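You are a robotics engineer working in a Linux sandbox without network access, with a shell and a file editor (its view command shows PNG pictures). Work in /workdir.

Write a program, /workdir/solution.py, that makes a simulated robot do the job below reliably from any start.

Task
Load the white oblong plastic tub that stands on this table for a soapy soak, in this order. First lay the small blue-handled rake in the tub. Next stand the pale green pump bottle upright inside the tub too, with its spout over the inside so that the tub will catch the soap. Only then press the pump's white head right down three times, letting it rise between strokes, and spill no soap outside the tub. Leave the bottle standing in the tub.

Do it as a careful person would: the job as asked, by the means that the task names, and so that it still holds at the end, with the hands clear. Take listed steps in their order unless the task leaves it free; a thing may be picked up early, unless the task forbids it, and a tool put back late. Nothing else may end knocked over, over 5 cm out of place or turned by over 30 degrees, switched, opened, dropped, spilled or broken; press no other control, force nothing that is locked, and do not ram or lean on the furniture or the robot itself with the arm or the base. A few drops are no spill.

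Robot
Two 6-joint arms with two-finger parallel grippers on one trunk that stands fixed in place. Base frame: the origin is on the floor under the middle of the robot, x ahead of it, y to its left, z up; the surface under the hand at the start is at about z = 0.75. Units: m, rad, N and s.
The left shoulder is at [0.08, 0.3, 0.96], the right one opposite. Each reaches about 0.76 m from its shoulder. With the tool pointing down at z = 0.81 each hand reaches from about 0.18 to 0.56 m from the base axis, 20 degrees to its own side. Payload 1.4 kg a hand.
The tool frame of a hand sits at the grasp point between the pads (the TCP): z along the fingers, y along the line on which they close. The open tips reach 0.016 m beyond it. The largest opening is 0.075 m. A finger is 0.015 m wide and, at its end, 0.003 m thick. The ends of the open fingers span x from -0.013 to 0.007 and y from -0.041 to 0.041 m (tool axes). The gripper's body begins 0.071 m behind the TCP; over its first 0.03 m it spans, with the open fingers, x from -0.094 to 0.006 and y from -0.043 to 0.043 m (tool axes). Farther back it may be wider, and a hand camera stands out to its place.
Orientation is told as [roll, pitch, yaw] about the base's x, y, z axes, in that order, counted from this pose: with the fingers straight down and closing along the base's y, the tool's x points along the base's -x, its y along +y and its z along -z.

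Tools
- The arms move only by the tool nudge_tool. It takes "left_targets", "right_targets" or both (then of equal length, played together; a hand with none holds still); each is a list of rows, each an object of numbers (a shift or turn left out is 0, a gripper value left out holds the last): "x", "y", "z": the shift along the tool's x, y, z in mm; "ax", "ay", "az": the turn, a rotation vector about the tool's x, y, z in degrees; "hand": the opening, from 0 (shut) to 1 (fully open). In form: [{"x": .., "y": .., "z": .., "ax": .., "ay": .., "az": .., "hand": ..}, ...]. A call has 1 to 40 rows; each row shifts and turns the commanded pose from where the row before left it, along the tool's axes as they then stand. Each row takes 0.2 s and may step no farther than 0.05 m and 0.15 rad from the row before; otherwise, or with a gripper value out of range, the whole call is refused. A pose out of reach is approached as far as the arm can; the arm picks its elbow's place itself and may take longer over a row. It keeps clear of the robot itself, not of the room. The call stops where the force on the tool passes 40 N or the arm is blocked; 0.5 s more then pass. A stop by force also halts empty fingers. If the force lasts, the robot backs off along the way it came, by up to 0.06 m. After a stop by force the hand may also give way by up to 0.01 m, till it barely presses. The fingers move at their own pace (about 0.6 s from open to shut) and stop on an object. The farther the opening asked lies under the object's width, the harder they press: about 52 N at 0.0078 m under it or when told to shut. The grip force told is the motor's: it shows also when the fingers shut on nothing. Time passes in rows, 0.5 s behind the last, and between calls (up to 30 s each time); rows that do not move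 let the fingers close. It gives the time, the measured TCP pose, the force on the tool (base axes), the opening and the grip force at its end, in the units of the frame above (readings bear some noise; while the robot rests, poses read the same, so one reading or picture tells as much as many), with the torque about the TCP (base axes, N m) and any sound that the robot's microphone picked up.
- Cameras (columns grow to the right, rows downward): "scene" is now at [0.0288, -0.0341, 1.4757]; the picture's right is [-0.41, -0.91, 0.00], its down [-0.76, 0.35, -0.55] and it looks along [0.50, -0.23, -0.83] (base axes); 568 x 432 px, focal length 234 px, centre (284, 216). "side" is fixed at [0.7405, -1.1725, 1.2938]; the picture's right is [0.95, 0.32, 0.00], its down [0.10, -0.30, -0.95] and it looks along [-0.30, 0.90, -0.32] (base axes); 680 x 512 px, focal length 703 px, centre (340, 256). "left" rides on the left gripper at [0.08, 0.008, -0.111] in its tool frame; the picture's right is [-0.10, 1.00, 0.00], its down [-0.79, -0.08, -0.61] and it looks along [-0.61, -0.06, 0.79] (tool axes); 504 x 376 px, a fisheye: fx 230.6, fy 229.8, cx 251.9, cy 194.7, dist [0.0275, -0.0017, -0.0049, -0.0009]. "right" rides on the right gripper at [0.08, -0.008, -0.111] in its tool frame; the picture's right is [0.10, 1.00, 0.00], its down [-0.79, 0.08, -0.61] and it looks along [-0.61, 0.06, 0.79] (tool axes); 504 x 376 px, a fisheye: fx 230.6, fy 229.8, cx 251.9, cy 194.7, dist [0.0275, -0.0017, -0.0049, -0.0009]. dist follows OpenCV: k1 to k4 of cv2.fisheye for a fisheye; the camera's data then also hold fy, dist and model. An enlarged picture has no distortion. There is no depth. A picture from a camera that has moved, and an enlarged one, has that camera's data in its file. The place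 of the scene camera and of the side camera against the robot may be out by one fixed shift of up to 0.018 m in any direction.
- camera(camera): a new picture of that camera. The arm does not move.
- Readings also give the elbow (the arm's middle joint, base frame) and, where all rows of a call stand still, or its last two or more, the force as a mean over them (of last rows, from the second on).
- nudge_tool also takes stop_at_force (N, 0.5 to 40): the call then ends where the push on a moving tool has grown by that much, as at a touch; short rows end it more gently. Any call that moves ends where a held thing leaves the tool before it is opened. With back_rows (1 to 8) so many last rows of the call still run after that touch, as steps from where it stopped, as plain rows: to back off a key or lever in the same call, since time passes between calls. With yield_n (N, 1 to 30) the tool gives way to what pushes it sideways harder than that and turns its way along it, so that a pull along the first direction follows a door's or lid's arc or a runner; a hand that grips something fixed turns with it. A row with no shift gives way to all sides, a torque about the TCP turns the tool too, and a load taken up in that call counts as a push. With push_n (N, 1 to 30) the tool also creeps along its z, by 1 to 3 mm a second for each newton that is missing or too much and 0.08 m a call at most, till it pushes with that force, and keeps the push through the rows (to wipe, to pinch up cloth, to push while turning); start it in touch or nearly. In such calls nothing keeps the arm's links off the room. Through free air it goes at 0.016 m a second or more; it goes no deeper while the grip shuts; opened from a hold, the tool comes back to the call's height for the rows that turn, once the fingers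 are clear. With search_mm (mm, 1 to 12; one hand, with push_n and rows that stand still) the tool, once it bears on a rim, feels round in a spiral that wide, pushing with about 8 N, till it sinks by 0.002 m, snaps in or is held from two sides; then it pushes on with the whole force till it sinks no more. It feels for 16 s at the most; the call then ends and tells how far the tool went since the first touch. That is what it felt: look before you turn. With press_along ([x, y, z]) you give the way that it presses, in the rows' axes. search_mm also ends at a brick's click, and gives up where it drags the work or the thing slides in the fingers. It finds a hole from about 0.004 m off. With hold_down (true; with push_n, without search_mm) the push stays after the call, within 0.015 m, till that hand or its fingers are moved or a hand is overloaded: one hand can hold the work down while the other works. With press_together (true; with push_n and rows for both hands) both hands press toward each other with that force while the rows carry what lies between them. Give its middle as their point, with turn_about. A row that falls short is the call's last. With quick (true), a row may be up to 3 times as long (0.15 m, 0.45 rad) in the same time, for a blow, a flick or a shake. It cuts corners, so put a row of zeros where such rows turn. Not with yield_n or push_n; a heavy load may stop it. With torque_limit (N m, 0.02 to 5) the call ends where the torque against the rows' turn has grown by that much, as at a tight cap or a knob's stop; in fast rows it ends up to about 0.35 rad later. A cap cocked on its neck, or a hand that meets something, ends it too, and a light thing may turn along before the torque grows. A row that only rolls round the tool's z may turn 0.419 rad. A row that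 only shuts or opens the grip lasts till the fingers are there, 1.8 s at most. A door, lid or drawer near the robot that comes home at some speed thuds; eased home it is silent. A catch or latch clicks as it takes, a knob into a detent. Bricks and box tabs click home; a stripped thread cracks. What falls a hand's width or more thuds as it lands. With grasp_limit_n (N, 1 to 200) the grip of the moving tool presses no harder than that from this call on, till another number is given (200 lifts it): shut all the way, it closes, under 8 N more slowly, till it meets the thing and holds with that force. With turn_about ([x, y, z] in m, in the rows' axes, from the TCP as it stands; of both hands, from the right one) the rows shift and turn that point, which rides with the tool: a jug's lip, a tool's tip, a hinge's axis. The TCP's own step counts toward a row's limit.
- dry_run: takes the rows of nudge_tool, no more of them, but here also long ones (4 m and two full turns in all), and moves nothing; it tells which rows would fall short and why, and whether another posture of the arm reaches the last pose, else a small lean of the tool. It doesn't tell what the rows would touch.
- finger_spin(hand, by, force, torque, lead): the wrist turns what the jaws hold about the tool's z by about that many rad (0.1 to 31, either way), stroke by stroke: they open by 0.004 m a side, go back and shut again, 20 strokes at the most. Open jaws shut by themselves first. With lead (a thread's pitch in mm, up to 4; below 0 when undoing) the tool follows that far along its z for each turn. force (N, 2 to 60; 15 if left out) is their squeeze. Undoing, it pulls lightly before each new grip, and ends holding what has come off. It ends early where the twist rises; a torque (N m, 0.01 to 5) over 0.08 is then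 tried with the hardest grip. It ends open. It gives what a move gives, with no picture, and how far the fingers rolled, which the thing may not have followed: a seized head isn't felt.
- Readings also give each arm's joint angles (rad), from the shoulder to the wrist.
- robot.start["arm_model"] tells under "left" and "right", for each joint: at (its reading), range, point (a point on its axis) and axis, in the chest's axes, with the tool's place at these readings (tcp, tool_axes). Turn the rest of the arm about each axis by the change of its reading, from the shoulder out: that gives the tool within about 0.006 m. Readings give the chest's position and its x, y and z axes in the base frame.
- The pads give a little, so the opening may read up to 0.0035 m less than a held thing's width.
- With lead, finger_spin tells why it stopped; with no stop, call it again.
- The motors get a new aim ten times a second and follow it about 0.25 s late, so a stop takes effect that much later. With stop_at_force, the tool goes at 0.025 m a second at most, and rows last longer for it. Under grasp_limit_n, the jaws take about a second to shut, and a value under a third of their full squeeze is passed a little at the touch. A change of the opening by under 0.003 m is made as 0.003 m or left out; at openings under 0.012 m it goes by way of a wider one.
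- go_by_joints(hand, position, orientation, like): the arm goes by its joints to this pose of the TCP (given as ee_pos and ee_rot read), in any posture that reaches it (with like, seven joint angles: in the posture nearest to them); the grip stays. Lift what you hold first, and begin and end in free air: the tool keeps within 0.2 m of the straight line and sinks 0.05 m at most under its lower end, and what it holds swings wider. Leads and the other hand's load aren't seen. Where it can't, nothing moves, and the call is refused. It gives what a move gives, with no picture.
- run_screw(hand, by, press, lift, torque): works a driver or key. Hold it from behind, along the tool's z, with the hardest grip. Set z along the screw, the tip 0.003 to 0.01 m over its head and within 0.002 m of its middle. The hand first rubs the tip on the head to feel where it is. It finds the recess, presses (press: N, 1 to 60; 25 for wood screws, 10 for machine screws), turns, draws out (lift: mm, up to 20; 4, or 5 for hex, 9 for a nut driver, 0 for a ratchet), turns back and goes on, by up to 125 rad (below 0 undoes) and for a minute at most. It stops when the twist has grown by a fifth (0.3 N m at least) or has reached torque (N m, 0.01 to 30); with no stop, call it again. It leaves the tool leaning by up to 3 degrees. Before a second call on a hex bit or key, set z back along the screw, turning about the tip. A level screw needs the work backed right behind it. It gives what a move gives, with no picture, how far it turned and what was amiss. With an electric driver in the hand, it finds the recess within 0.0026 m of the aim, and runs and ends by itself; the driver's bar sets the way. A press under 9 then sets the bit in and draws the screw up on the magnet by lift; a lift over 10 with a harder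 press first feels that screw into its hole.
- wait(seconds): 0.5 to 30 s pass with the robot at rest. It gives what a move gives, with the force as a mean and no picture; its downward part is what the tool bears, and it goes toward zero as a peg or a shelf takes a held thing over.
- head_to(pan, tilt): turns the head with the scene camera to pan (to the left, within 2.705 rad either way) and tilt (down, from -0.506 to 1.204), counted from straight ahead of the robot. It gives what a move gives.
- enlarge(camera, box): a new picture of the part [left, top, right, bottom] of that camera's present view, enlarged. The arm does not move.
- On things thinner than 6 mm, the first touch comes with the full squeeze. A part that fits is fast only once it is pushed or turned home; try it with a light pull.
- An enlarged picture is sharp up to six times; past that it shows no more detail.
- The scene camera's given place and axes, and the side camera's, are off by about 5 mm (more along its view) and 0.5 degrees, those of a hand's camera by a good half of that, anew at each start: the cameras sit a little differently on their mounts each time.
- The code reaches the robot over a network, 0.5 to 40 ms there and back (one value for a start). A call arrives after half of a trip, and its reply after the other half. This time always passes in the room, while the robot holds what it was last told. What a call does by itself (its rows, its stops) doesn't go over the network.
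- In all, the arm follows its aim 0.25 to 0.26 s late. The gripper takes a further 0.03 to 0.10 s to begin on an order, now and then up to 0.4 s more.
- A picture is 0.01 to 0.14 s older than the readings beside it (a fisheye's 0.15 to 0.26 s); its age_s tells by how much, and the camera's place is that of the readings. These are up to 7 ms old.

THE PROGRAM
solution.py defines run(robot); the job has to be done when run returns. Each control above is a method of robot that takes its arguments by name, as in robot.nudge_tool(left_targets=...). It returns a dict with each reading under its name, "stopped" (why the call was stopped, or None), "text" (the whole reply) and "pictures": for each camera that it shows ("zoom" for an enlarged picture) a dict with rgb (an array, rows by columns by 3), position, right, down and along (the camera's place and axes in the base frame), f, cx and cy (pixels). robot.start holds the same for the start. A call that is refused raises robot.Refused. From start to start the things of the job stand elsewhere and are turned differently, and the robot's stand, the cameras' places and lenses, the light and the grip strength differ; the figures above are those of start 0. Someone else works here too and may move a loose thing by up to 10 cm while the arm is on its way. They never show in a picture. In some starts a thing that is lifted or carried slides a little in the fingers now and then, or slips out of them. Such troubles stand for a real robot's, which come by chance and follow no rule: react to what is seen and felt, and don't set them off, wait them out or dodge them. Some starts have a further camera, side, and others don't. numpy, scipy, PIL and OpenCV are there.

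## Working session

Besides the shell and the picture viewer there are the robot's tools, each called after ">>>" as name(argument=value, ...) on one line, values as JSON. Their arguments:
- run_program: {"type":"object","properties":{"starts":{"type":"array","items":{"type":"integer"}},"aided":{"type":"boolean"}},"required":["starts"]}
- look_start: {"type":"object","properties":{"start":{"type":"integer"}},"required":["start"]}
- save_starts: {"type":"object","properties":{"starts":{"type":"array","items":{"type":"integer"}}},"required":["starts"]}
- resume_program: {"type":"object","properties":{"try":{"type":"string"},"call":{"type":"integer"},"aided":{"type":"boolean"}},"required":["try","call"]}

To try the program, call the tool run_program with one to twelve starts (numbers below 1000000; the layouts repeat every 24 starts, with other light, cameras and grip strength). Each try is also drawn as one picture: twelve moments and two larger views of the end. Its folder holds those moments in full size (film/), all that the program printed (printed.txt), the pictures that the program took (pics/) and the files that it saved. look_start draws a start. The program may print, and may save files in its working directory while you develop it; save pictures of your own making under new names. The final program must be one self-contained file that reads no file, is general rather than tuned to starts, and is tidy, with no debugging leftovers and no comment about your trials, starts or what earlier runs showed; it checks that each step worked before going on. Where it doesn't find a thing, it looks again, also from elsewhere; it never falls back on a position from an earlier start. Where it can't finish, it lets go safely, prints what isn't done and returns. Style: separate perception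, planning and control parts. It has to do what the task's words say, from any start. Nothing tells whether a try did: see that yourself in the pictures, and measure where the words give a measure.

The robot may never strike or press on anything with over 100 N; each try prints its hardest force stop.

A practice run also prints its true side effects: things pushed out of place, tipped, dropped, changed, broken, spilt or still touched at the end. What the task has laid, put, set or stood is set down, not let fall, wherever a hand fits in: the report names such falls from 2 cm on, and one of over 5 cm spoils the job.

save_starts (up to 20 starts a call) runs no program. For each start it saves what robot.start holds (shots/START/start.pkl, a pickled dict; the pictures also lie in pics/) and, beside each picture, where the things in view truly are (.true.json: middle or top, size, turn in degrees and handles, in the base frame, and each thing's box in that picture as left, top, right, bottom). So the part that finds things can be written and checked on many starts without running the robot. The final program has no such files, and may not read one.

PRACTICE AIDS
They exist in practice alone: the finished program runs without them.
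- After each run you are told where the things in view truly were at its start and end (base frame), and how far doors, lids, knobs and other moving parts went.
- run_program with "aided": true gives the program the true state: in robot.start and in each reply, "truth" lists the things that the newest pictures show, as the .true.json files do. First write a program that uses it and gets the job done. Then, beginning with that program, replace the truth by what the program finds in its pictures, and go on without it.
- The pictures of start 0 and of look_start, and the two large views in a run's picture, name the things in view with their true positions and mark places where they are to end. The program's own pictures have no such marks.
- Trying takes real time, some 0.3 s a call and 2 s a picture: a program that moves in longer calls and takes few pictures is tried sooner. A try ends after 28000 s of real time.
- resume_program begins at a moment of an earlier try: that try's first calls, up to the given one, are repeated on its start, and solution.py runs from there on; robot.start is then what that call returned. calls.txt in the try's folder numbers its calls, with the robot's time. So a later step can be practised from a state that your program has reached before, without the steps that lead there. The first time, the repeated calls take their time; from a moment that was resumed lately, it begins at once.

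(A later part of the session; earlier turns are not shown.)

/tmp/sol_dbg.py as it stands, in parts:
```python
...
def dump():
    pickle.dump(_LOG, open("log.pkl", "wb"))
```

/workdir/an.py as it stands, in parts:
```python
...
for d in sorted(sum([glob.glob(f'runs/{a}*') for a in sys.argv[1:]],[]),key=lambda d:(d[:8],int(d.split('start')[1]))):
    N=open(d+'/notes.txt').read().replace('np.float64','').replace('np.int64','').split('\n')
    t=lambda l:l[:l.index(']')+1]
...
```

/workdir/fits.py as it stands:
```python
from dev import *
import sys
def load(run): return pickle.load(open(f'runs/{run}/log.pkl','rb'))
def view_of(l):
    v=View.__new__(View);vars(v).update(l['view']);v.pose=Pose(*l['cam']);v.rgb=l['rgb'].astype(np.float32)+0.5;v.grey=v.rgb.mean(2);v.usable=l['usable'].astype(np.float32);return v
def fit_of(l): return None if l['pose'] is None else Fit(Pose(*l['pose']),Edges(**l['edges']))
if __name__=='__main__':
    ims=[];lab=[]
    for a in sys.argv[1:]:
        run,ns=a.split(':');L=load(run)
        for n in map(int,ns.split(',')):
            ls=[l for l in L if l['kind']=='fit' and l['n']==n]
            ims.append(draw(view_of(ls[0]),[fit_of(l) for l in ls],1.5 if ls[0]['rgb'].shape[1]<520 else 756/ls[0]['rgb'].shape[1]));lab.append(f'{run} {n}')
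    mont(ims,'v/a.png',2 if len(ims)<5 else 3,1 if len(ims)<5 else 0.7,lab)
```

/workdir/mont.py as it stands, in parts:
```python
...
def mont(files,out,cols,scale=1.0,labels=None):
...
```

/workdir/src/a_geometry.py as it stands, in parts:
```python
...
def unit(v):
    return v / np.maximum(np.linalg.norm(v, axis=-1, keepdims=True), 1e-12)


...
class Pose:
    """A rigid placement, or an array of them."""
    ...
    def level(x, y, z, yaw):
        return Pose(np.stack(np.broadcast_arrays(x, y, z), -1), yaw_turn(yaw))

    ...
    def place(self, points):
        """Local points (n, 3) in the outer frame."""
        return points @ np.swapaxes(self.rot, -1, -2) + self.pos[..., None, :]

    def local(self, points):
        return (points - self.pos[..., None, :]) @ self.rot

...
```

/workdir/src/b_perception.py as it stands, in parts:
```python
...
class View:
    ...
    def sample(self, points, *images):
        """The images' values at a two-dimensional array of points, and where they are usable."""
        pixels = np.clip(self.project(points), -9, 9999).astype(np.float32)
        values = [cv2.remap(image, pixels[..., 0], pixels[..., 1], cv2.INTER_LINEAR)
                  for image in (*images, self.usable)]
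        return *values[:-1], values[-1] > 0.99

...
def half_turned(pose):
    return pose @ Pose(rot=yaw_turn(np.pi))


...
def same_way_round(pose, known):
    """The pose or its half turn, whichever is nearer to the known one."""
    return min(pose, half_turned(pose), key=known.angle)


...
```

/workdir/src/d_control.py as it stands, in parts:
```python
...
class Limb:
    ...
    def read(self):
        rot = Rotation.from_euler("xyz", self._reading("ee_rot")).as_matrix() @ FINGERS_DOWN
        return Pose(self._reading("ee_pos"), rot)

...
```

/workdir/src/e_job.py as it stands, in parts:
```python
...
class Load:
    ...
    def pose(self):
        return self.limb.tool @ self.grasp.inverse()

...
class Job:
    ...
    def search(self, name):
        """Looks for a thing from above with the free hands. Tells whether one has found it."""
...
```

>>> run_program(starts=[100,101,102,103,104,105,106,107,108,109,110,111])

```text
start 100: the program ran to its end; ended at 210 s after 171 calls; force stops 0; side effects: none; picture: runs/014_start100/film.png
truly, at the start (base frame, m): brush-cleaning rake middle [0.357, 0.262, 0.757], turned 5.0 degrees; soaking tub top [0.441, -0.205, 0.753], turned -178.0 degrees; refill pump bottle middle [0.465, 0.052, 0.813], turned 172.0 degrees; refill bottle's pump middle [0.467, 0.063, 0.909], slid to -0.0 (shut 0.0, open 0.013); soaking tub middle [0.441, -0.205, 0.787], turned -178.0 degrees; old toothbrush middle [0.61, 0.215, 0.758], turned -10.0 degrees; sponge middle [0.6, 0.45, 0.766]; top right table drawer middle [0.456, -0.394, 0.619], slid to 0.0 (shut 0.0, open 0.344); lilac hairbrush middle [0.656, 0.36, 0.764], turned 3.0 degrees; top left table drawer middle [0.456, 0.486, 0.619], slid to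 0.0 (shut 0.0, open 0.344); mint hairbrush middle [0.726, -0.298, 0.764], turned 6.0 degrees; centre table drawer middle [0.456, 0.045, 0.618], slid to 0.0 (shut 0.0, open 0.344); flat hair tangle middle [0.767, -0.295, 0.782]; pink hairbrush middle [0.729, -0.418, 0.764], turned -5.0 degrees; plastic cup middle [0.755, 0.45, 0.8], turned -90.0 degrees; long hair tangle middle [0.774, -0.417, 0.782]
truly, at the end (base frame, m): brush-cleaning rake middle [0.476, -0.205, 0.761], turned 3.0 degrees; soaking tub top [0.441, -0.205, 0.753], turned -178.0 degrees; refill pump bottle middle [0.372, -0.203, 0.817], turned 93.0 degrees; refill bottle's pump middle [0.383, -0.202, 0.913], slid to -0.0 (shut 0.0, open 0.013); sponge middle [0.6, 0.45, 0.766]; top left table drawer middle [0.456, 0.486, 0.619], slid to 0.0 (shut 0.0, open 0.344); soaking tub middle [0.441, -0.205, 0.787], turned -178.0 degrees; top right table drawer middle [0.456, -0.394, 0.619], slid to 0.0 (shut 0.0, open 0.344); hair dryer plug middle [0.628, 0.675, 0.791], turned -90.0 degrees
truly, parts that move: refill bottle's pump slides from 0 (shut) to 13 (open) mm: -0 at the start, -0 to 13 on the way, -0 at the end; top right table drawer slides from 0 (shut) to 344 (open) mm: 0 at the start, 0 to 0 on the way, 0 at the end; top left table drawer slides from 0 (shut) to 344 (open) mm: 0 at the start, 0 to 0 on the way, 0 at the end; centre table drawer slides from 0 (shut) to 344 (open) mm: 0 at the start, 0 to 0 on the way, 0 at the end; middle left table drawer slides from 0 (shut) to 344 (open) mm: 0 at the start, 0 to 0 on the way, 0 at the end; middle right table drawer slides from 0 (shut) to 344 (open) mm: 0 at the start, 0 to 0 on the way, 0 at the end
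Done: rake and bottle are in the tub, and the pump was pressed three times.

start 101: the program ran to its end; ended at 278 s after 224 calls; force stops 0; side effects: none; picture: runs/014_start101/film.png
truly, at the start (base frame, m): brush-cleaning rake middle [0.449, 0.231, 0.757], turned 88.0 degrees; soaking tub top [0.464, -0.238, 0.753], turned -84.0 degrees; refill pump bottle middle [0.428, 0.054, 0.813], turned 68.0 degrees; refill bottle's pump middle [0.438, 0.05, 0.909], slid to -0.0 (shut 0.0, open 0.013); soaking tub middle [0.464, -0.238, 0.787], turned -84.0 degrees; sponge middle [0.6, 0.35, 0.766]; top left table drawer middle [0.456, 0.386, 0.619], slid to 0.0 (shut 0.0, open 0.344); old toothbrush middle [0.61, 0.115, 0.758], turned -10.0 degrees; lilac hairbrush middle [0.656, 0.26, 0.764], turned 3.0 degrees; top right table drawer middle [0.456, -0.494, 0.619], slid to 0.0 (shut 0.0, open 0.344); centre table drawer middle [0.456, -0.055, 0.618], slid to 0.0 (shut 0.0, open 0.344); hair dryer plug middle [0.628, 0.575, 0.791], turned -90.0 degrees; plastic cup middle [0.755, 0.35, 0.8], turned -90.0 degrees; mint hairbrush middle [0.726, -0.398, 0.764], turned 6.0 degrees; flat hair tangle middle [0.767, -0.395, 0.782]; pink hairbrush middle [0.729, -0.518, 0.764], turned -5.0 degrees
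truly, at the end (base frame, m): brush-cleaning rake middle [0.456, -0.189, 0.761], turned 98.0 degrees; soaking tub top [0.461, -0.238, 0.753], turned -84.0 degrees; refill pump bottle middle [0.459, -0.311, 0.817], turned 148.0 degrees; refill bottle's pump middle [0.465, -0.302, 0.913], slid to -0.0 (shut 0.0, open 0.013); soaking tub middle [0.461, -0.238, 0.787], turned -84.0 degrees; top right table drawer middle [0.456, -0.494, 0.619], slid to 0.0 (shut 0.0, open 0.344); hair dryer plug middle [0.628, 0.575, 0.791], turned -90.0 degrees; top left table drawer middle [0.456, 0.386, 0.619], slid to 0.0 (shut 0.0, open 0.344); sponge middle [0.6, 0.35, 0.766]
truly, parts that move: refill bottle's pump slides from 0 (shut) to 13 (open) mm: -0 at the start, -0 to 13 on the way, -0 at the end; top left table drawer slides from 0 (shut) to 344 (open) mm: 0 at the start, 0 to 0 on the way, 0 at the end; top right table drawer slides from 0 (shut) to 344 (open) mm: 0 at the start, 0 to 0 on the way, 0 at the end; centre table drawer slides from 0 (shut) to 344 (open) mm: 0 at the start, 0 to 0 on the way, 0 at the end; middle left table drawer slides from 0 (shut) to 344 (open) mm: 0 at the start, 0 to 0 on the way, 0 at the end; hair dryer switch slides from 0 (shut) to 24 (open) mm: -0 at the start, -0 to -0 on the way, -0 at the end; table cupboard door turns from 0 (shut) to 105 (open) degrees: 0 at the start, 0 to 0 on the way, 0 at the end; middle right table drawer slides from 0 (shut) to 344 (open) mm: 0 at the start, 0 to 0 on the way, 0 at the end
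Looking again: the tub has moved.
Looking again: the bottle has slid in the fingers.
Done: rake and bottle are in the tub, and the pump was pressed three times.

start 102: the program ran to its end; ended at 252 s after 209 calls; force stops 0; side effects: none; picture: runs/014_start102/film.png
truly, at the start (base frame, m): brush-cleaning rake middle [0.469, 0.31, 0.757], turned 68.0 degrees; soaking tub top [0.483, -0.128, 0.753], turned -145.0 degrees; refill pump bottle middle [0.47, 0.155, 0.813], turned -1.0 degrees; refill bottle's pump middle [0.47, 0.144, 0.909], slid to -0.0 (shut 0.0, open 0.013); soaking tub middle [0.483, -0.128, 0.787], turned -145.0 degrees; old toothbrush middle [0.66, 0.215, 0.758], turned -10.0 degrees; top right table drawer middle [0.506, -0.394, 0.619], slid to 0.0 (shut 0.0, open 0.344); sponge middle [0.65, 0.45, 0.766]; top left table drawer middle [0.506, 0.486, 0.619], slid to 0.0 (shut 0.0, open 0.344); lilac hairbrush middle [0.706, 0.36, 0.764], turned 3.0 degrees; centre table drawer middle [0.506, 0.045, 0.618], slid to 0.0 (shut 0.0, open 0.344); mint hairbrush middle [0.776, -0.298, 0.764], turned 6.0 degrees; pink hairbrush middle [0.779, -0.418, 0.764], turned -5.0 degrees; flat hair tangle middle [0.817, -0.295, 0.782]; plastic cup middle [0.805, 0.45, 0.8], turned -90.0 degrees
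truly, at the end (base frame, m): brush-cleaning rake middle [0.511, -0.112, 0.761], turned 37.0 degrees; soaking tub top [0.485, -0.131, 0.753], turned -145.0 degrees; refill pump bottle middle [0.409, -0.171, 0.817], turned 125.0 degrees; refill bottle's pump middle [0.418, -0.164, 0.913], slid to -0.0 (shut 0.0, open 0.013); top left table drawer middle [0.506, 0.486, 0.619], slid to 0.0 (shut 0.0, open 0.344); sponge middle [0.65, 0.45, 0.766]; top right table drawer middle [0.506, -0.394, 0.619], slid to 0.0 (shut 0.0, open 0.344)
truly, parts that move: refill bottle's pump slides from 0 (shut) to 13 (open) mm: -0 at the start, -0 to 13 on the way, -0 at the end; top right table drawer slides from 0 (shut) to 344 (open) mm: 0 at the start, 0 to 0 on the way, 0 at the end; top left table drawer slides from 0 (shut) to 344 (open) mm: 0 at the start, 0 to 0 on the way, 0 at the end; centre table drawer slides from 0 (shut) to 344 (open) mm: 0 at the start, 0 to 0 on the way, 0 at the end; middle left table drawer slides from 0 (shut) to 344 (open) mm: 0 at the start, 0 to 0 on the way, 0 at the end; table cupboard door turns from 0 (shut) to 105 (open) degrees: 0 at the start, 0 to 0 on the way, 0 at the end; middle right table drawer slides from 0 (shut) to 344 (open) mm: 0 at the start, 0 to 0 on the way, 0 at the end
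Done: rake and bottle are in the tub, and the pump was pressed three times.

start 103: the program ran to its end; ended at 259 s after 208 calls; force stops 0; side effects: none; picture: runs/014_start103/film.png
truly, at the start (base frame, m): brush-cleaning rake middle [0.402, 0.214, 0.757], turned -49.0 degrees; soaking tub top [0.495, -0.188, 0.753], turned 7.0 degrees; refill pump bottle middle [0.485, 0.032, 0.813], turned -150.0 degrees; refill bottle's pump middle [0.479, 0.042, 0.909], slid to -0.0 (shut 0.0, open 0.013); soaking tub middle [0.495, -0.188, 0.787], turned 7.0 degrees; sponge middle [0.65, 0.4, 0.766]; old toothbrush middle [0.66, 0.165, 0.758], turned -10.0 degrees; top left table drawer middle [0.506, 0.436, 0.619], slid to 0.0 (shut 0.0, open 0.344); top right table drawer middle [0.506, -0.444, 0.619], slid to 0.0 (shut 0.0, open 0.344); lilac hairbrush middle [0.706, 0.31, 0.764], turned 3.0 degrees; centre table drawer middle [0.506, -0.005, 0.618], slid to 0.0 (shut 0.0, open 0.344); mint hairbrush middle [0.776, -0.348, 0.764], turned 6.0 degrees; plastic cup middle [0.805, 0.4, 0.8], turned -90.0 degrees; flat hair tangle middle [0.817, -0.345, 0.782]; hair dryer plug middle [0.678, 0.625, 0.791], turned -90.0 degrees; pink hairbrush middle [0.779, -0.468, 0.764], turned -5.0 degrees
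truly, at the end (base frame, m): brush-cleaning rake middle [0.524, -0.183, 0.761], turned -171.0 degrees; soaking tub top [0.495, -0.188, 0.753], turned 7.0 degrees; refill pump bottle middle [0.412, -0.199, 0.817], turned 97.0 degrees; refill bottle's pump middle [0.423, -0.198, 0.913], slid to -0.0 (shut 0.0, open 0.013); top right table drawer middle [0.506, -0.444, 0.619], slid to 0.0 (shut 0.0, open 0.344); top left table drawer middle [0.506, 0.436, 0.619], slid to 0.0 (shut 0.0, open 0.344); soaking tub middle [0.495, -0.188, 0.787], turned 7.0 degrees; sponge middle [0.65, 0.4, 0.766]
truly, parts that move: refill bottle's pump slides from 0 (shut) to 13 (open) mm: -0 at the start, -0 to 13 on the way, -0 at the end; top left table drawer slides from 0 (shut) to 344 (open) mm: 0 at the start, 0 to 0 on the way, 0 at the end; top right table drawer slides from 0 (shut) to 344 (open) mm: 0 at the start, 0 to 0 on the way, 0 at the end; centre table drawer slides from 0 (shut) to 344 (open) mm: 0 at the start, 0 to 0 on the way, 0 at the end; middle left table drawer slides from 0 (shut) to 344 (open) mm: 0 at the start, 0 to 0 on the way, 0 at the end; middle right table drawer slides from 0 (shut) to 344 (open) mm: 0 at the start, 0 to 0 on the way, 0 at the end
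Done: rake and bottle are in the tub, and the pump was pressed three times.

start 104: the program ran to its end; ended at 211 s after 168 calls; force stops 0; side effects: none; picture: runs/014_start104/film.png
truly, at the start (base frame, m): brush-cleaning rake middle [0.376, 0.04, 0.757], turned -173.0 degrees; soaking tub top [0.518, -0.177, 0.753], turned 160.0 degrees; refill pump bottle middle [0.54, 0.05, 0.813], turned -60.0 degrees; refill bottle's pump middle [0.53, 0.045, 0.909], slid to -0.0 (shut 0.0, open 0.013); soaking tub middle [0.518, -0.177, 0.787], turned 160.0 degrees; sponge middle [0.65, 0.4, 0.766]; old toothbrush middle [0.66, 0.165, 0.758], turned -10.0 degrees; top left table drawer middle [0.506, 0.436, 0.619], slid to 0.0 (shut 0.0, open 0.344); top right table drawer middle [0.506, -0.444, 0.619], slid to 0.0 (shut 0.0, open 0.344); lilac hairbrush middle [0.706, 0.31, 0.764], turned 3.0 degrees; centre table drawer middle [0.506, -0.005, 0.618], slid to 0.0 (shut 0.0, open 0.344); mint hairbrush middle [0.776, -0.348, 0.764], turned 6.0 degrees; plastic cup middle [0.805, 0.4, 0.8], turned -90.0 degrees; flat hair tangle middle [0.817, -0.345, 0.782]; hair dryer plug middle [0.678, 0.625, 0.791], turned -90.0 degrees; pink hairbrush middle [0.779, -0.468, 0.764], turned -5.0 degrees
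truly, at the end (base frame, m): brush-cleaning rake middle [0.545, -0.188, 0.761], turned 160.0 degrees; refill pump bottle middle [0.434, -0.161, 0.817], turned 70.0 degrees; refill bottle's pump middle [0.444, -0.164, 0.913], slid to -0.0 (shut 0.0, open 0.013); top right table drawer middle [0.506, -0.444, 0.619], slid to 0.0 (shut 0.0, open 0.344); soaking tub middle [0.518, -0.177, 0.787], turned 160.0 degrees; top left table drawer middle [0.506, 0.436, 0.619], slid to 0.0 (shut 0.0, open 0.344)
truly, parts that move: refill bottle's pump slides from 0 (shut) to 13 (open) mm: -0 at the start, -0 to 13 on the way, -0 at the end; top left table drawer slides from 0 (shut) to 344 (open) mm: 0 at the start, 0 to 0 on the way, 0 at the end; top right table drawer slides from 0 (shut) to 344 (open) mm: 0 at the start, 0 to 0 on the way, 0 at the end; centre table drawer slides from 0 (shut) to 344 (open) mm: 0 at the start, 0 to 0 on the way, 0 at the end; table cupboard door turns from 0 (shut) to 105 (open) degrees: 0 at the start, 0 to 0 on the way, 0 at the end; middle right table drawer slides from 0 (shut) to 344 (open) mm: 0 at the start, 0 to 0 on the way, 0 at the end
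Done: rake and bottle are in the tub, and the pump was pressed three times.

start 105: the program ran to its end; ended at 168 s after 138 calls; force stops 0; side effects: none; picture: runs/014_start105/film.png
truly, at the start (base frame, m): brush-cleaning rake middle [0.313, 0.159, 0.757], turned -100.0 degrees; soaking tub top [0.406, -0.22, 0.753], turned -80.0 degrees; refill pump bottle middle [0.414, 0.067, 0.813], turned 53.0 degrees; refill bottle's pump middle [0.423, 0.06, 0.909], slid to -0.0 (shut 0.0, open 0.013); soaking tub middle [0.406, -0.22, 0.787], turned -80.0 degrees; sponge middle [0.55, 0.4, 0.766]; old toothbrush middle [0.56, 0.165, 0.758], turned -10.0 degrees; lilac hairbrush middle [0.606, 0.31, 0.764], turned 3.0 degrees; top left table drawer middle [0.406, 0.436, 0.619], slid to 0.0 (shut 0.0, open 0.344); top right table drawer middle [0.406, -0.444, 0.619], slid to 0.0 (shut 0.0, open 0.344); mint hairbrush middle [0.676, -0.348, 0.764], turned 6.0 degrees; plastic cup middle [0.705, 0.4, 0.8], turned -90.0 degrees; flat hair tangle middle [0.717, -0.345, 0.782]; pink hairbrush middle [0.679, -0.468, 0.764], turned -5.0 degrees; round hair tangle middle [0.756, -0.338, 0.782]; long hair tangle middle [0.724, -0.467, 0.782]
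truly, at the end (base frame, m): brush-cleaning rake middle [0.403, -0.249, 0.761], turned 89.0 degrees; soaking tub top [0.402, -0.221, 0.753], turned -81.0 degrees; refill pump bottle middle [0.375, -0.139, 0.817], turned 9.0 degrees; refill bottle's pump middle [0.377, -0.15, 0.913], slid to -0.0 (shut 0.0, open 0.013); sponge middle [0.55, 0.4, 0.766]; hair dryer plug middle [0.578, 0.625, 0.791], turned -90.0 degrees; soaking tub middle [0.402, -0.221, 0.787], turned -81.0 degrees; top right table drawer middle [0.406, -0.444, 0.619], slid to 0.0 (shut 0.0, open 0.344); top left table drawer middle [0.406, 0.436, 0.619], slid to 0.0 (shut 0.0, open 0.344); spray bottle trigger middle [0.703, 0.645, 0.975], turned to -0.0 degrees (shut 0.0, open 20.0)
truly, parts that move: refill bottle's pump slides from 0 (shut) to 13 (open) mm: -0 at the start, -0 to 13 on the way, -0 at the end; top left table drawer slides from 0 (shut) to 344 (open) mm: 0 at the start, 0 to 0 on the way, 0 at the end; top right table drawer slides from 0 (shut) to 344 (open) mm: 0 at the start, 0 to 0 on the way, 0 at the end; spray bottle trigger turns from 0 (shut) to 20 (open) degrees: -0 at the start, -0 to -0 on the way, -0 at the end; centre table drawer slides from 0 (shut) to 344 (open) mm: 0 at the start, 0 to 0 on the way, 0 at the end; middle left table drawer slides from 0 (shut) to 344 (open) mm: 0 at the start, 0 to 0 on the way, 0 at the end; middle right table drawer slides from 0 (shut) to 344 (open) mm: 0 at the start, 0 to 0 on the way, 0 at the end
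Done: rake and bottle are in the tub, and the pump was pressed three times.

start 106: the program ran to its end; ended at 258 s after 206 calls; force stops 0; side effects: spilled 6 ml or g; something was spilt; picture: runs/014_start106/film.png
truly, at the start (base frame, m): brush-cleaning rake middle [0.431, 0.257, 0.757], turned 150.0 degrees; soaking tub top [0.439, -0.18, 0.753], turned 132.0 degrees; refill pump bottle middle [0.459, 0.034, 0.813], turned 56.0 degrees; refill bottle's pump middle [0.468, 0.028, 0.909], slid to -0.0 (shut 0.0, open 0.013); soaking tub middle [0.439, -0.18, 0.787], turned 132.0 degrees; sponge middle [0.6, 0.4, 0.766]; old toothbrush middle [0.61, 0.165, 0.758], turned -10.0 degrees; lilac hairbrush middle [0.656, 0.31, 0.764], turned 3.0 degrees; top left table drawer middle [0.456, 0.436, 0.619], slid to 0.0 (shut 0.0, open 0.344); top right table drawer middle [0.456, -0.444, 0.619], slid to 0.0 (shut 0.0, open 0.344); mint hairbrush middle [0.726, -0.348, 0.764], turned 6.0 degrees; plastic cup middle [0.755, 0.4, 0.8], turned -90.0 degrees; flat hair tangle middle [0.767, -0.345, 0.782]; pink hairbrush middle [0.729, -0.468, 0.764], turned -5.0 degrees; centre table drawer middle [0.456, -0.005, 0.618], slid to 0.0 (shut 0.0, open 0.344); hair dryer plug middle [0.628, 0.625, 0.791], turned -90.0 degrees
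truly, at the end (base frame, m): brush-cleaning rake middle [0.465, -0.21, 0.761], turned -48.0 degrees; soaking tub top [0.439, -0.18, 0.753], turned 132.0 degrees; refill pump bottle middle [0.39, -0.127, 0.817], turned -127.0 degrees; refill bottle's pump middle [0.381, -0.12, 0.913], slid to -0.0 (shut 0.0, open 0.013); top right table drawer middle [0.456, -0.444, 0.619], slid to 0.0 (shut 0.0, open 0.344); hair dryer plug middle [0.628, 0.625, 0.791], turned -90.0 degrees; soaking tub middle [0.439, -0.18, 0.787], turned 132.0 degrees; sponge middle [0.6, 0.4, 0.766]; top left table drawer middle [0.456, 0.436, 0.619], slid to 0.0 (shut 0.0, open 0.344)
truly, parts that move: refill bottle's pump slides from 0 (shut) to 13 (open) mm: -0 at the start, -0 to 13 on the way, -0 at the end; top left table drawer slides from 0 (shut) to 344 (open) mm: 0 at the start, 0 to 0 on the way, 0 at the end; top right table drawer slides from 0 (shut) to 344 (open) mm: 0 at the start, 0 to 0 on the way, 0 at the end; centre table drawer slides from 0 (shut) to 344 (open) mm: 0 at the start, 0 to 0 on the way, 0 at the end; middle left table drawer slides from 0 (shut) to 344 (open) mm: 0 at the start, 0 to 0 on the way, 0 at the end; middle right table drawer slides from 0 (shut) to 344 (open) mm: 0 at the start, 0 to 0 on the way, 0 at the end
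Done: rake and bottle are in the tub, and the pump was pressed three times.

start 107: the program ran to its end; ended at 259 s after 208 calls; force stops 0; side effects: none; picture: runs/014_start107/film.png
truly, at the start (base frame, m): brush-cleaning rake middle [0.46, 0.273, 0.757], turned -170.0 degrees; soaking tub top [0.511, -0.086, 0.753], turned -158.0 degrees; refill pump bottle middle [0.498, 0.137, 0.813], turned -120.0 degrees; refill bottle's pump middle [0.488, 0.143, 0.909], slid to -0.0 (shut 0.0, open 0.013); soaking tub middle [0.511, -0.086, 0.787], turned -158.0 degrees; old toothbrush middle [0.66, 0.215, 0.758], turned -10.0 degrees; top right table drawer middle [0.506, -0.394, 0.619], slid to 0.0 (shut 0.0, open 0.344); sponge middle [0.65, 0.45, 0.766]; top left table drawer middle [0.506, 0.486, 0.619], slid to 0.0 (shut 0.0, open 0.344); lilac hairbrush middle [0.706, 0.36, 0.764], turned 3.0 degrees; centre table drawer middle [0.506, 0.045, 0.618], slid to 0.0 (shut 0.0, open 0.344); mint hairbrush middle [0.776, -0.298, 0.764], turned 6.0 degrees; pink hairbrush middle [0.779, -0.418, 0.764], turned -5.0 degrees; flat hair tangle middle [0.817, -0.295, 0.782]; plastic cup middle [0.805, 0.45, 0.8], turned -90.0 degrees
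truly, at the end (base frame, m): brush-cleaning rake middle [0.552, -0.079, 0.761], turned 10.0 degrees; refill pump bottle middle [0.45, -0.119, 0.817], turned 113.0 degrees; refill bottle's pump middle [0.46, -0.115, 0.913], slid to -0.0 (shut 0.0, open 0.013); top left table drawer middle [0.506, 0.486, 0.619], slid to 0.0 (shut 0.0, open 0.344); sponge middle [0.65, 0.45, 0.766]
truly, parts that move: refill bottle's pump slides from 0 (shut) to 13 (open) mm: -0 at the start, -0 to 13 on the way, -0 at the end; top right table drawer slides from 0 (shut) to 344 (open) mm: 0 at the start, 0 to 0 on the way, 0 at the end; top left table drawer slides from 0 (shut) to 344 (open) mm: 0 at the start, 0 to 0 on the way, 0 at the end; centre table drawer slides from 0 (shut) to 344 (open) mm: 0 at the start, 0 to 0 on the way, 0 at the end; middle left table drawer slides from 0 (shut) to 344 (open) mm: 0 at the start, 0 to 0 on the way, 0 at the end; table cupboard door turns from 0 (shut) to 105 (open) degrees: 0 at the start, 0 to 0 on the way, 0 at the end
Done: rake and bottle are in the tub, and the pump was pressed three times.

start 108: the program ran to its end; ended at 214 s after 171 calls; force stops 0; side effects: none; picture: runs/014_start108/film.png
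truly, at the start (base frame, m): brush-cleaning rake middle [0.328, 0.082, 0.757], turned 83.0 degrees; soaking tub top [0.418, -0.152, 0.753], turned -20.0 degrees; refill pump bottle middle [0.411, 0.166, 0.813], turned 5.0 degrees; refill bottle's pump middle [0.412, 0.155, 0.909], slid to -0.0 (shut 0.0, open 0.013); soaking tub middle [0.418, -0.152, 0.787], turned -20.0 degrees; sponge middle [0.55, 0.4, 0.766]; old toothbrush middle [0.56, 0.165, 0.758], turned -10.0 degrees; lilac hairbrush middle [0.606, 0.31, 0.764], turned 3.0 degrees; top left table drawer middle [0.406, 0.436, 0.619], slid to 0.0 (shut 0.0, open 0.344); top right table drawer middle [0.406, -0.444, 0.619], slid to 0.0 (shut 0.0, open 0.344); mint hairbrush middle [0.676, -0.348, 0.764], turned 6.0 degrees; plastic cup middle [0.705, 0.4, 0.8], turned -90.0 degrees; flat hair tangle middle [0.717, -0.345, 0.782]; pink hairbrush middle [0.679, -0.468, 0.764], turned -5.0 degrees; round hair tangle middle [0.756, -0.338, 0.782]; long hair tangle middle [0.724, -0.467, 0.782]
truly, at the end (base frame, m): brush-cleaning rake middle [0.461, -0.167, 0.761], turned -19.0 degrees; soaking tub top [0.418, -0.152, 0.753], turned -20.0 degrees; refill pump bottle middle [0.355, -0.131, 0.817], turned 59.0 degrees; refill bottle's pump middle [0.364, -0.137, 0.913], slid to -0.0 (shut 0.0, open 0.013); hair dryer plug middle [0.578, 0.625, 0.791], turned -90.0 degrees; sponge middle [0.55, 0.4, 0.766]; top right table drawer middle [0.406, -0.444, 0.619], slid to 0.0 (shut 0.0, open 0.344); top left table drawer middle [0.406, 0.436, 0.619], slid to 0.0 (shut 0.0, open 0.344); spray bottle trigger middle [0.703, 0.645, 0.975], turned to -0.0 degrees (shut 0.0, open 20.0); soaking tub middle [0.418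, -0.152, 0.787], turned -20.0 degrees
truly, parts that move: refill bottle's pump slides from 0 (shut) to 13 (open) mm: -0 at the start, -0 to 13 on the way, -0 at the end; top left table drawer slides from 0 (shut) to 344 (open) mm: 0 at the start, 0 to 0 on the way, 0 at the end; top right table drawer slides from 0 (shut) to 344 (open) mm: 0 at the start, 0 to 0 on the way, 0 at the end; spray bottle trigger turns from 0 (shut) to 20 (open) degrees: -0 at the start, -0 to -0 on the way, -0 at the end; centre table drawer slides from 0 (shut) to 344 (open) mm: 0 at the start, 0 to 0 on the way, 0 at the end
Done: rake and bottle are in the tub, and the pump was pressed three times.

start 109: the program ran to its end; ended at 168 s after 136 calls; force stops 0; side effects: none; picture: runs/014_start109/film.png
truly, at the start (base frame, m): brush-cleaning rake middle [0.31, 0.135, 0.757], turned 77.0 degrees; soaking tub top [0.397, -0.119, 0.753], turned 134.0 degrees; refill pump bottle middle [0.407, 0.169, 0.813], turned -28.0 degrees; refill bottle's pump middle [0.402, 0.159, 0.909], slid to -0.0 (shut 0.0, open 0.013); old toothbrush middle [0.56, 0.215, 0.758], turned -10.0 degrees; soaking tub middle [0.397, -0.119, 0.787], turned 134.0 degrees; sponge middle [0.55, 0.45, 0.766]; lilac hairbrush middle [0.606, 0.36, 0.764], turned 3.0 degrees; top right table drawer middle [0.406, -0.394, 0.619], slid to 0.0 (shut 0.0, open 0.344); mint hairbrush middle [0.676, -0.298, 0.764], turned 6.0 degrees; top left table drawer middle [0.406, 0.486, 0.619], slid to 0.0 (shut 0.0, open 0.344); flat hair tangle middle [0.717, -0.295, 0.782]; pink hairbrush middle [0.679, -0.418, 0.764], turned -5.0 degrees; plastic cup middle [0.705, 0.45, 0.8], turned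 -90.0 degrees; long hair tangle middle [0.724, -0.417, 0.782]; centre table drawer middle [0.406, 0.045, 0.618], slid to 0.0 (shut 0.0, open 0.344)
truly, at the end (base frame, m): brush-cleaning rake middle [0.363, -0.079, 0.761], turned 123.0 degrees; soaking tub top [0.394, -0.121, 0.753], turned 135.0 degrees; refill pump bottle middle [0.445, -0.172, 0.817], turned -123.0 degrees; refill bottle's pump middle [0.436, -0.166, 0.913], slid to -0.0 (shut 0.0, open 0.013); sponge middle [0.55, 0.45, 0.766]; top left table drawer middle [0.406, 0.486, 0.619], slid to 0.0 (shut 0.0, open 0.344); hair dryer plug middle [0.578, 0.675, 0.791], turned -90.0 degrees; top right table drawer middle [0.406, -0.394, 0.619], slid to 0.0 (shut 0.0, open 0.344); lilac hairbrush middle [0.606, 0.36, 0.764], turned 3.0 degrees; old toothbrush middle [0.56, 0.215, 0.758], turned -10.0 degrees
truly, parts that move: refill bottle's pump slides from 0 (shut) to 13 (open) mm: -0 at the start, -0 to 13 on the way, -0 at the end; top right table drawer slides from 0 (shut) to 344 (open) mm: 0 at the start, 0 to 0 on the way, 0 at the end; top left table drawer slides from 0 (shut) to 344 (open) mm: 0 at the start, 0 to 0 on the way, 0 at the end; centre table drawer slides from 0 (shut) to 344 (open) mm: 0 at the start, 0 to 0 on the way, 0 at the end; middle right table drawer slides from 0 (shut) to 344 (open) mm: 0 at the start, 0 to 0 on the way, 0 at the end
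Done: rake and bottle are in the tub, and the pump was pressed three times.

start 110: the program ran to its end; ended at 259 s after 211 calls; force stops 0; side effects: spilled 6 ml or g; something was spilt; picture: runs/014_start110/film.png
truly, at the start (base frame, m): brush-cleaning rake middle [0.289, 0.098, 0.757], turned -161.0 degrees; soaking tub top [0.418, -0.138, 0.753], turned 110.0 degrees; refill pump bottle middle [0.426, 0.074, 0.813], turned 137.0 degrees; refill bottle's pump middle [0.434, 0.082, 0.909], slid to -0.0 (shut 0.0, open 0.013); soaking tub middle [0.418, -0.138, 0.787], turned 110.0 degrees; sponge middle [0.55, 0.4, 0.766]; old toothbrush middle [0.56, 0.165, 0.758], turned -10.0 degrees; lilac hairbrush middle [0.606, 0.31, 0.764], turned 3.0 degrees; top right table drawer middle [0.406, -0.444, 0.619], slid to 0.0 (shut 0.0, open 0.344); top left table drawer middle [0.406, 0.436, 0.619], slid to 0.0 (shut 0.0, open 0.344); mint hairbrush middle [0.676, -0.348, 0.764], turned 6.0 degrees; plastic cup middle [0.705, 0.4, 0.8], turned -90.0 degrees; flat hair tangle middle [0.717, -0.345, 0.782]; pink hairbrush middle [0.679, -0.468, 0.764], turned -5.0 degrees; round hair tangle middle [0.756, -0.338, 0.782]; long hair tangle middle [0.724, -0.467, 0.782]
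truly, at the end (base frame, m): brush-cleaning rake middle [0.405, -0.087, 0.761], turned -58.0 degrees; soaking tub top [0.417, -0.139, 0.753], turned 110.0 degrees; refill pump bottle middle [0.444, -0.202, 0.817], turned 32.0 degrees; refill bottle's pump middle [0.449, -0.212, 0.913], slid to -0.0 (shut 0.0, open 0.013); hair dryer plug middle [0.578, 0.625, 0.791], turned -90.0 degrees; sponge middle [0.55, 0.4, 0.766]; top left table drawer middle [0.406, 0.436, 0.619], slid to 0.0 (shut 0.0, open 0.344); top right table drawer middle [0.406, -0.444, 0.619], slid to 0.0 (shut 0.0, open 0.344); spray bottle trigger middle [0.703, 0.645, 0.975], turned to -0.0 degrees (shut 0.0, open 20.0)
truly, parts that move: refill bottle's pump slides from 0 (shut) to 13 (open) mm: -0 at the start, -0 to 13 on the way, -0 at the end; top right table drawer slides from 0 (shut) to 344 (open) mm: 0 at the start, 0 to 0 on the way, 0 at the end; top left table drawer slides from 0 (shut) to 344 (open) mm: 0 at the start, 0 to 0 on the way, 0 at the end; spray bottle trigger turns from 0 (shut) to 20 (open) degrees: -0 at the start, -0 to -0 on the way, -0 at the end; centre table drawer slides from 0 (shut) to 344 (open) mm: 0 at the start, 0 to 0 on the way, 0 at the end; middle left table drawer slides from 0 (shut) to 344 (open) mm: 0 at the start, 0 to 0 on the way, 0 at the end
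Looking again: the right arm was stopped: stopped in row 4 (right hand): the held thing left the tool; the commanded pose is now the measured one.
Looking again: the bottle has slipped out of the fingers.
Done: rake and bottle are in the tub, and the pump was pressed three times.

start 111: the program ran to its end; ended at 167 s after 133 calls; force stops 0; side effects: none; picture: runs/014_start111/film.png
truly, at the start (base frame, m): brush-cleaning rake middle [0.357, 0.047, 0.757], turned -57.0 degrees; soaking tub top [0.49, -0.155, 0.753], turned -7.0 degrees; refill pump bottle middle [0.509, 0.025, 0.813], turned 91.0 degrees; refill bottle's pump middle [0.52, 0.025, 0.909], slid to -0.0 (shut 0.0, open 0.013); soaking tub middle [0.49, -0.155, 0.787], turned -7.0 degrees; sponge middle [0.65, 0.35, 0.766]; top left table drawer middle [0.506, 0.386, 0.619], slid to 0.0 (shut 0.0, open 0.344); old toothbrush middle [0.66, 0.115, 0.758], turned -10.0 degrees; top right table drawer middle [0.506, -0.494, 0.619], slid to 0.0 (shut 0.0, open 0.344); lilac hairbrush middle [0.706, 0.26, 0.764], turned 3.0 degrees; centre table drawer middle [0.506, -0.055, 0.618], slid to 0.0 (shut 0.0, open 0.344); hair dryer plug middle [0.678, 0.575, 0.791], turned -90.0 degrees; plastic cup middle [0.805, 0.35, 0.8], turned -90.0 degrees; mint hairbrush middle [0.776, -0.398, 0.764], turned 6.0 degrees
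truly, at the end (base frame, m): brush-cleaning rake middle [0.521, -0.163, 0.761], turned -7.0 degrees; soaking tub top [0.49, -0.158, 0.753], turned -7.0 degrees; refill pump bottle middle [0.411, -0.146, 0.817], turned 82.0 degrees; refill bottle's pump middle [0.422, -0.148, 0.913], slid to -0.0 (shut 0.0, open 0.013); top right table drawer middle [0.506, -0.494, 0.619], slid to 0.0 (shut 0.0, open 0.344); hair dryer plug middle [0.678, 0.575, 0.791], turned -90.0 degrees; top left table drawer middle [0.506, 0.386, 0.619], slid to 0.0 (shut 0.0, open 0.344)
truly, parts that move: refill bottle's pump slides from 0 (shut) to 13 (open) mm: -0 at the start, -0 to 13 on the way, -0 at the end; top left table drawer slides from 0 (shut) to 344 (open) mm: 0 at the start, 0 to 0 on the way, 0 at the end; top right table drawer slides from 0 (shut) to 344 (open) mm: 0 at the start, 0 to 0 on the way, 0 at the end; centre table drawer slides from 0 (shut) to 344 (open) mm: 0 at the start, 0 to 0 on the way, 0 at the end
Done: rake and bottle are in the tub, and the pump was pressed three times.
```

```bash
cd /workdir && for s in 106 110; do echo == $s; grep -E 'way bottle|plan|place|UPSET|held|refit bottle' runs/014_start$s/notes.txt | sed 's/np.float64//g; s/array//g; s/  */ /g' | awk '/plan bottle/{f=1} f||/way/' | cut -c1-170; done; grep -B6 -A3 UPSET runs/014_start101/notes.txt | sed 's/np.float64//g; s/np.int64//g; s/array//g; s/  */ /g' | cut -c1-200 | head -12
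```

```text
== 106
[12 11.3] way bottle (0.4586,0.0252,0.7500 y145.0 t0.0) [0.684, 0.665]
[50 60.5] way bottle (0.4585,0.0252,0.7500 y145.0 t0.0) [0.686, 0.702]
[92 115.3] way bottle (0.4586,0.0252,0.7500 y145.2 t0.0) [0.662, 0.704]
[93 115.3] plan bottle 2.5307118235410107 0 31 (0.0047,-0.0000,0.1273 y-0.0 t160.0)
[98 125.2] refit bottle (0.4577,0.0247,0.7500 y146.3 t0.0) 1.0 113 [-0.8 -0.6 0. ]
[98 125.2] way bottle (0.4577,0.0247,0.7500 y146.3 t0.0) [0.339, 0.937]
[101 128.1] refit bottle (0.4576,0.0245,0.7500 y146.3 t0.0) 0.98 114 [-0.1 -0.1 0. ]
[106 134.5] held ('(0.4536,0.0261,0.7845 y145.5 t1.3)', (1.0), 86, ([-1.8, 0.4, -1.5, -0.3, 0.8, -0.8])) gap 0.0313
[106 134.5] place (0.3450,0.0600,0.7500 y80.0 t0.0) 0.04
[108 138.0] held ('(0.3459,0.0678,0.7864 y80.7 t2.1)', (1.0), 87, ([ 1. , -0.8, 0.2, -0.1, -0.3, 0.3])) gap 0.0313
[119 150.7] refit bottle (0.3440,0.0604,0.7500 y80.5 t0.0) 1.0 114 [-1.5 -0. 0. ]
[126 157.2] way bottle (0.3451,0.0603,0.7500 y80.2 t0.0) [0.473, 1.735]
[127 157.2] plan bottle 0.2678273193406838 1 7 (-0.0047,0.0000,0.1273 y180.0 t160.0)
[132 167.5] refit bottle (0.3444,0.0608,0.7500 y80.3 t0.0) 0.99 115 [-0.7 0.5 0. ]
[132 167.5] way bottle (0.3444,0.0608,0.7500 y80.3 t0.0) [0.5, 0.976]
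[135 170.4] refit bottle (0.3442,0.0604,0.7500 y80.3 t0.0) 1.0 114 [-0.2 -0.4 0. ]
[142 178.3] held ('(0.3417,0.0574,0.7834 y79.5 t0.8)', (0.98), 84, ([ 0.7, 0.3, 0.3, 0. , -0.5, -0.9])) gap 0.0313
[142 178.3] place (0.3877,-0.1354,0.7540 y-36.2 t0.0) 0.1
[144 182.2] held ('(0.3630,-0.0516,0.8786 y21.6 t3.1)', (0.95), 83, ([ 0.1, 0.2, -0.3, -0.2, 0.2, 1.5])) gap 0.0313
[146 185.6] held ('(0.3824,-0.1350,0.8486 y-37.5 t3.5)', (0.96), 89, ([-0.7, -1. , -4.5, -0.1, -0.2, -1.9])) gap 0.0313
[150 189.5] held ('(0.3892,-0.1329,0.8019 y-36.6 t0.7)', (0.97), 88, ([ 0.3, -0.5, -0. , -0.1, 0. , 0.1])) gap 0.0313
[161 202.5] refit bottle (0.3871,-0.1354,0.7540 y-36.8 t0.0) 0.91 78 [-3.5 0.2 0. ]
[168 207.9] way bottle (0.3867,-0.1350,0.7540 y-35.8 t0.0) [0.281, 1.029]
[173 216.7] refit bottle (0.3875,-0.1349,0.7540 y-38.9 t0.0) 0.82 65 [0.7 0.1 0. ]
[175 218.3] refit bottle (0.3875,-0.1348,0.7540 y-38.7 t0.0) 0.88 65 [0.1 0.1 0. ]
[184 229.8] refit bottle (0.3872,-0.1352,0.7540 y-38.6 t0.0) 0.91 65 [-0.3 -0.4 0. ]
[192 240.6] refit bottle (0.3870,-0.1353,0.7540 y-38.9 t0.0) 0.92 65 [-0.2 -0.1 0. ]
[206 256.2] way bottle (0.3865,-0.1355,0.7540 y-36.1 t0.0) [0.261, 0.999]
== 110
[12 11.5] way bottle (0.4260,0.0744,0.7500 y48.1 t0.0) [0.65, 0.779]
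[51 64.6] way bottle (0.4261,0.0744,0.7500 y-131.9 t0.0) [0.726, 0.649]
[99 125.5] way bottle (0.4259,0.0744,0.7500 y-131.3 t0.0) [0.798, 0.628]
[100 125.5] plan bottle 0.5511347569792704 1 32 (0.0044,-0.0000,0.1267 y-0.0 t152.0)
[105 135.4] refit bottle (0.4260,0.0752,0.7500 y-133.0 t0.0) 0.96 115 [0. 0.8 0. ]
[105 135.4] way bottle (0.4260,0.0752,0.7500 y-133.0 t0.0) [0.524, 0.924]
[108 138.3] refit bottle (0.4258,0.0751,0.7500 y-132.8 t0.0) 0.97 113 [-0.2 -0.1 0. ]
[113 144.6] held ('(0.4212,0.0667,0.7795 y-132.3 t1.9)', (0.99), 100, ([ 0.4, 0.7, -0.5, 0.2, 0.2, 0.7])) gap 0.0313
[113 144.6] place (0.4403,-0.2063,0.7540 y122.0 t0.0) 0.1
[114 146.7] STOPPED stopped in row 4 (right hand): the held thing left the tool; the commanded pose is now the measured one time_s: 146.7
[114 146.7] UPSET the right arm was stopped: stopped in row 4 (right hand): the held thing left the tool; the commanded pose is now the measured one
[115 147.7] UPSET the bottle has slipped out of the fingers
[122 154.2] way bottle (0.4225,0.0687,0.7500 y50.5 t0.0) [0.668, 0.863]
[123 154.2] plan bottle 0.7038822172391035 1 37 (0.0043,0.0008,0.1267 y10.0 t152.0)
[128 164.9] refit bottle (0.4217,0.0692,0.7500 y-131.6 t0.0) 0.92 91 [-0.7 0.5 0. ]
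[128 164.9] way bottle (0.4217,0.0692,0.7500 y-131.6 t0.0) [0.53, 0.776]
[131 167.8] refit bottle (0.4219,0.0693,0.7500 y-129.6 t0.0) 0.96 85 [0.2 0.1 0. ]
[136 174.4] held ('(0.4156,0.0628,0.7791 y-130.2 t1.3)', (0.98), 86, ([-0.3, 0.1, 1. , -0.2, 0.7, -0.6])) gap 0.0313
[136 174.4] place (0.4403,-0.2062,0.7540 y122.0 t0.0) 0.1
[138 177.8] held ('(0.4503,-0.0545,0.8591 y-177.0 t2.5)', (1.0), 87, ([ 0.4, 0.5, -0.4, 0.2, -0.4, -0.3])) gap 0.0313
[140 180.2] held ('(0.4546,-0.1224,0.8918 y154.0 t3.1)', (1.0), 88, ([ 0.2, 0.6, -0.1, 0.1, -0.3, 0. ])) gap 0.0313
[142 182.7] held ('(0.4354,-0.2029,0.8574 y123.0 t2.6)', (0.99), 89, ([-0.1, 0.8, -0.3, -0. , 0.2, 0.2])) gap 0.0313
[146 186.4] held ('(0.4438,-0.2021,0.8087 y120.9 t1.7)', (0.99), 87, ([ 0.1, -0. , 0.3, -0.1, -0.4, -0.1])) gap 0.0313
[159 201.7] refit bottle (0.4426,-0.2020,0.7540 y122.1 t0.0) 0.97 64 [-1.6 1.3 0. ]
[166 206.9] way bottle (0.4417,-0.2025,0.7540 y123.1 t0.0) [0.262, 0.773]
[172 215.0] refit bottle (0.4427,-0.2038,0.7540 y121.4 t0.0) 0.99 80 [ 1. -1.4 0. ]
[175 217.8] refit bottle (0.4430,-0.2049,0.7540 y121.2 t0.0) 0.93 81 [ 0.3 -1. 0. ]
[184 228.5] refit bottle (0.4424,-0.2043,0.7540 y121.0 t0.0) 0.95 79 [-0.6 0.5 0. ]
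[195 241.6] refit bottle (0.4427,-0.2041,0.7540 y121.1 t0.0) 0.94 81 [0.3 0.2 0. ]
[210 257.5] way bottle (0.4433,-0.2028,0.7540 y119.6 t0.0) [0.688, 0.523]
[72 98.8] other tub (0.4614,-0.2522,0.7500 y95.5 t0.0) 0.88 91 [0.2 0.4 0. ]
[72 98.8] other bottle (0.4284,0.0418,0.7500 y-22.2 t0.0) 1.0 33 [-0. 0.9 0. ]
[74 101.7] look right True ((51), 60) tool (0.4577,-0.2304,0.8825 y95.1 t179.2)
[74 101.7] error [ 4.2 -19.7 7. ] [-1.2 1.1 5.5]
[74 101.7] held ('(0.4548,-0.2329,0.8595 y95.4 t0.6)', (1.0), 37, ([-0.3, 0.2, -0.7, 0. , 0.3, 0.2])) gap 0.0169
[74 101.7] refit tub (0.3901,-0.2618,0.7500 y89.8 t0.0) 0.67 92 [-71.1 -9.1 0. ]
[74 101.7] UPSET the tub has moved
[81 107.7] way bottle (0.4285,0.0409,0.7500 y-23.5 t0.0) [1.239, 0.179]
[81 107.7] survey {'tub': '(0.4612,-0.2526,0.7500 y95.2 t0.0)', 'bottle': '(0.4285,0.0409,0.7500 y-23.5 t0.0)'} missing []
[81 107.7] place (0.4590,-0.2287,0.7540 y95.2 t0.0) 0.1
--
[127 166.9] down (0.4287,0.0422,0.7487 y-22.2 t0.3) for (0.4285,0.0408,0.7500 y-22.7 t0.0) [-2.9 -3.8 -2.5]
```

```bash
cd /workdir && cat > t14.py <<'E'
from fits import *
import glob
def dataset(name):
    out=[]
    for d in sorted(glob.glob('runs/009*')+glob.glob('runs/01[0134]*')):
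        run=os.path.basename(d)
        if run in('010_start3',): continue
        L=load(run); tub=None; flip=run in('014_start106','014_start110'); truth=None
        N=open(d+'/notes.txt').read()
        import re
        beliefs={int(m[1]):m[2] for m in re.finditer(r'\[(\d+) [\d.]+\] survey (\{.*\})',N)}
        k=0
        for l in L:
            if l['kind']!='fit' or l['pose'] is None: continue
            if l['tag']=='refit tub': tub=Pose(*l['pose'])
            if l['tag'] not in('survey '+name,'refit '+name): continue
            f=fit_of(l)
            if f.share<0.5: continue
            p=f.pose
            nb=min([n for n in beliefs if n>=l['n']] if l['tag'].startswith('survey') else [max(n for n in beliefs if n<=l['n'])],default=None)
            if nb is None: continue
            def get(nm):
                m=re.search("'"+nm+r"': '\(([-\d.]+),([-\d.]+),([-\d.]+) y([-\d.]+)",beliefs[nb]); return Pose.level(float(m[1]),float(m[2]),float(m[3]),np.radians(float(m[4])))
            if l['tag'].startswith('survey'): p=same_way_round(p,get(name))
            if flip and name=='bottle': p=half_turned(p)
            out.append((run,l['n'],l['tag'].split()[0],l,(np.array(p.pos),np.array(p.rot)),(np.array(get('tub').pos),np.array(get('tub').rot))))
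    return out
if __name__=='__main__':
    for name in('bottle','rake'):
        D=dataset(name); pickle.dump(D,open(f'/tmp/{name}.pkl','wb')); print(name,len(D))
    D=pickle.load(open('/tmp/bottle.pkl','rb'))
    y,z=np.meshgrid(np.linspace(-0.04,0.04,160),np.linspace(0.105,0,210))
    ims=[];lab=[]
    for run,n,tag,l,p,t in D:
        v=view_of(l);p=Pose(*p)
        for sgn in(1,-1):
            c=unit(p.local(v.pose.pos[None])[0]-[0,0,0.05])[0]*sgn
            if c>0.35 and np.random.rand()<0.12 and len(ims)<30:
                pts=p.place(np.stack([sgn*0.0277+0*y,y,z],-1))
                rgb,u=v.sample(pts,v.rgb); im=gam(np.clip(rgb,0,255)[:,:,::-1]*(0.5+0.5*u[...,None]),0.7).copy()
                for zz in (0.02,0.04,0.06,0.08): cv2.line(im,(0,int((0.105-zz)*2000)),(8,int((0.105-zz)*2000)),(0,0,255))
                ims.append(im);lab.append(f'{tag[0]}{sgn} {c:.2f}')
    mont(ims,'v/a.png',10,1,lab)
E
python t14.py
```

```text
bottle 574
rake 373
```

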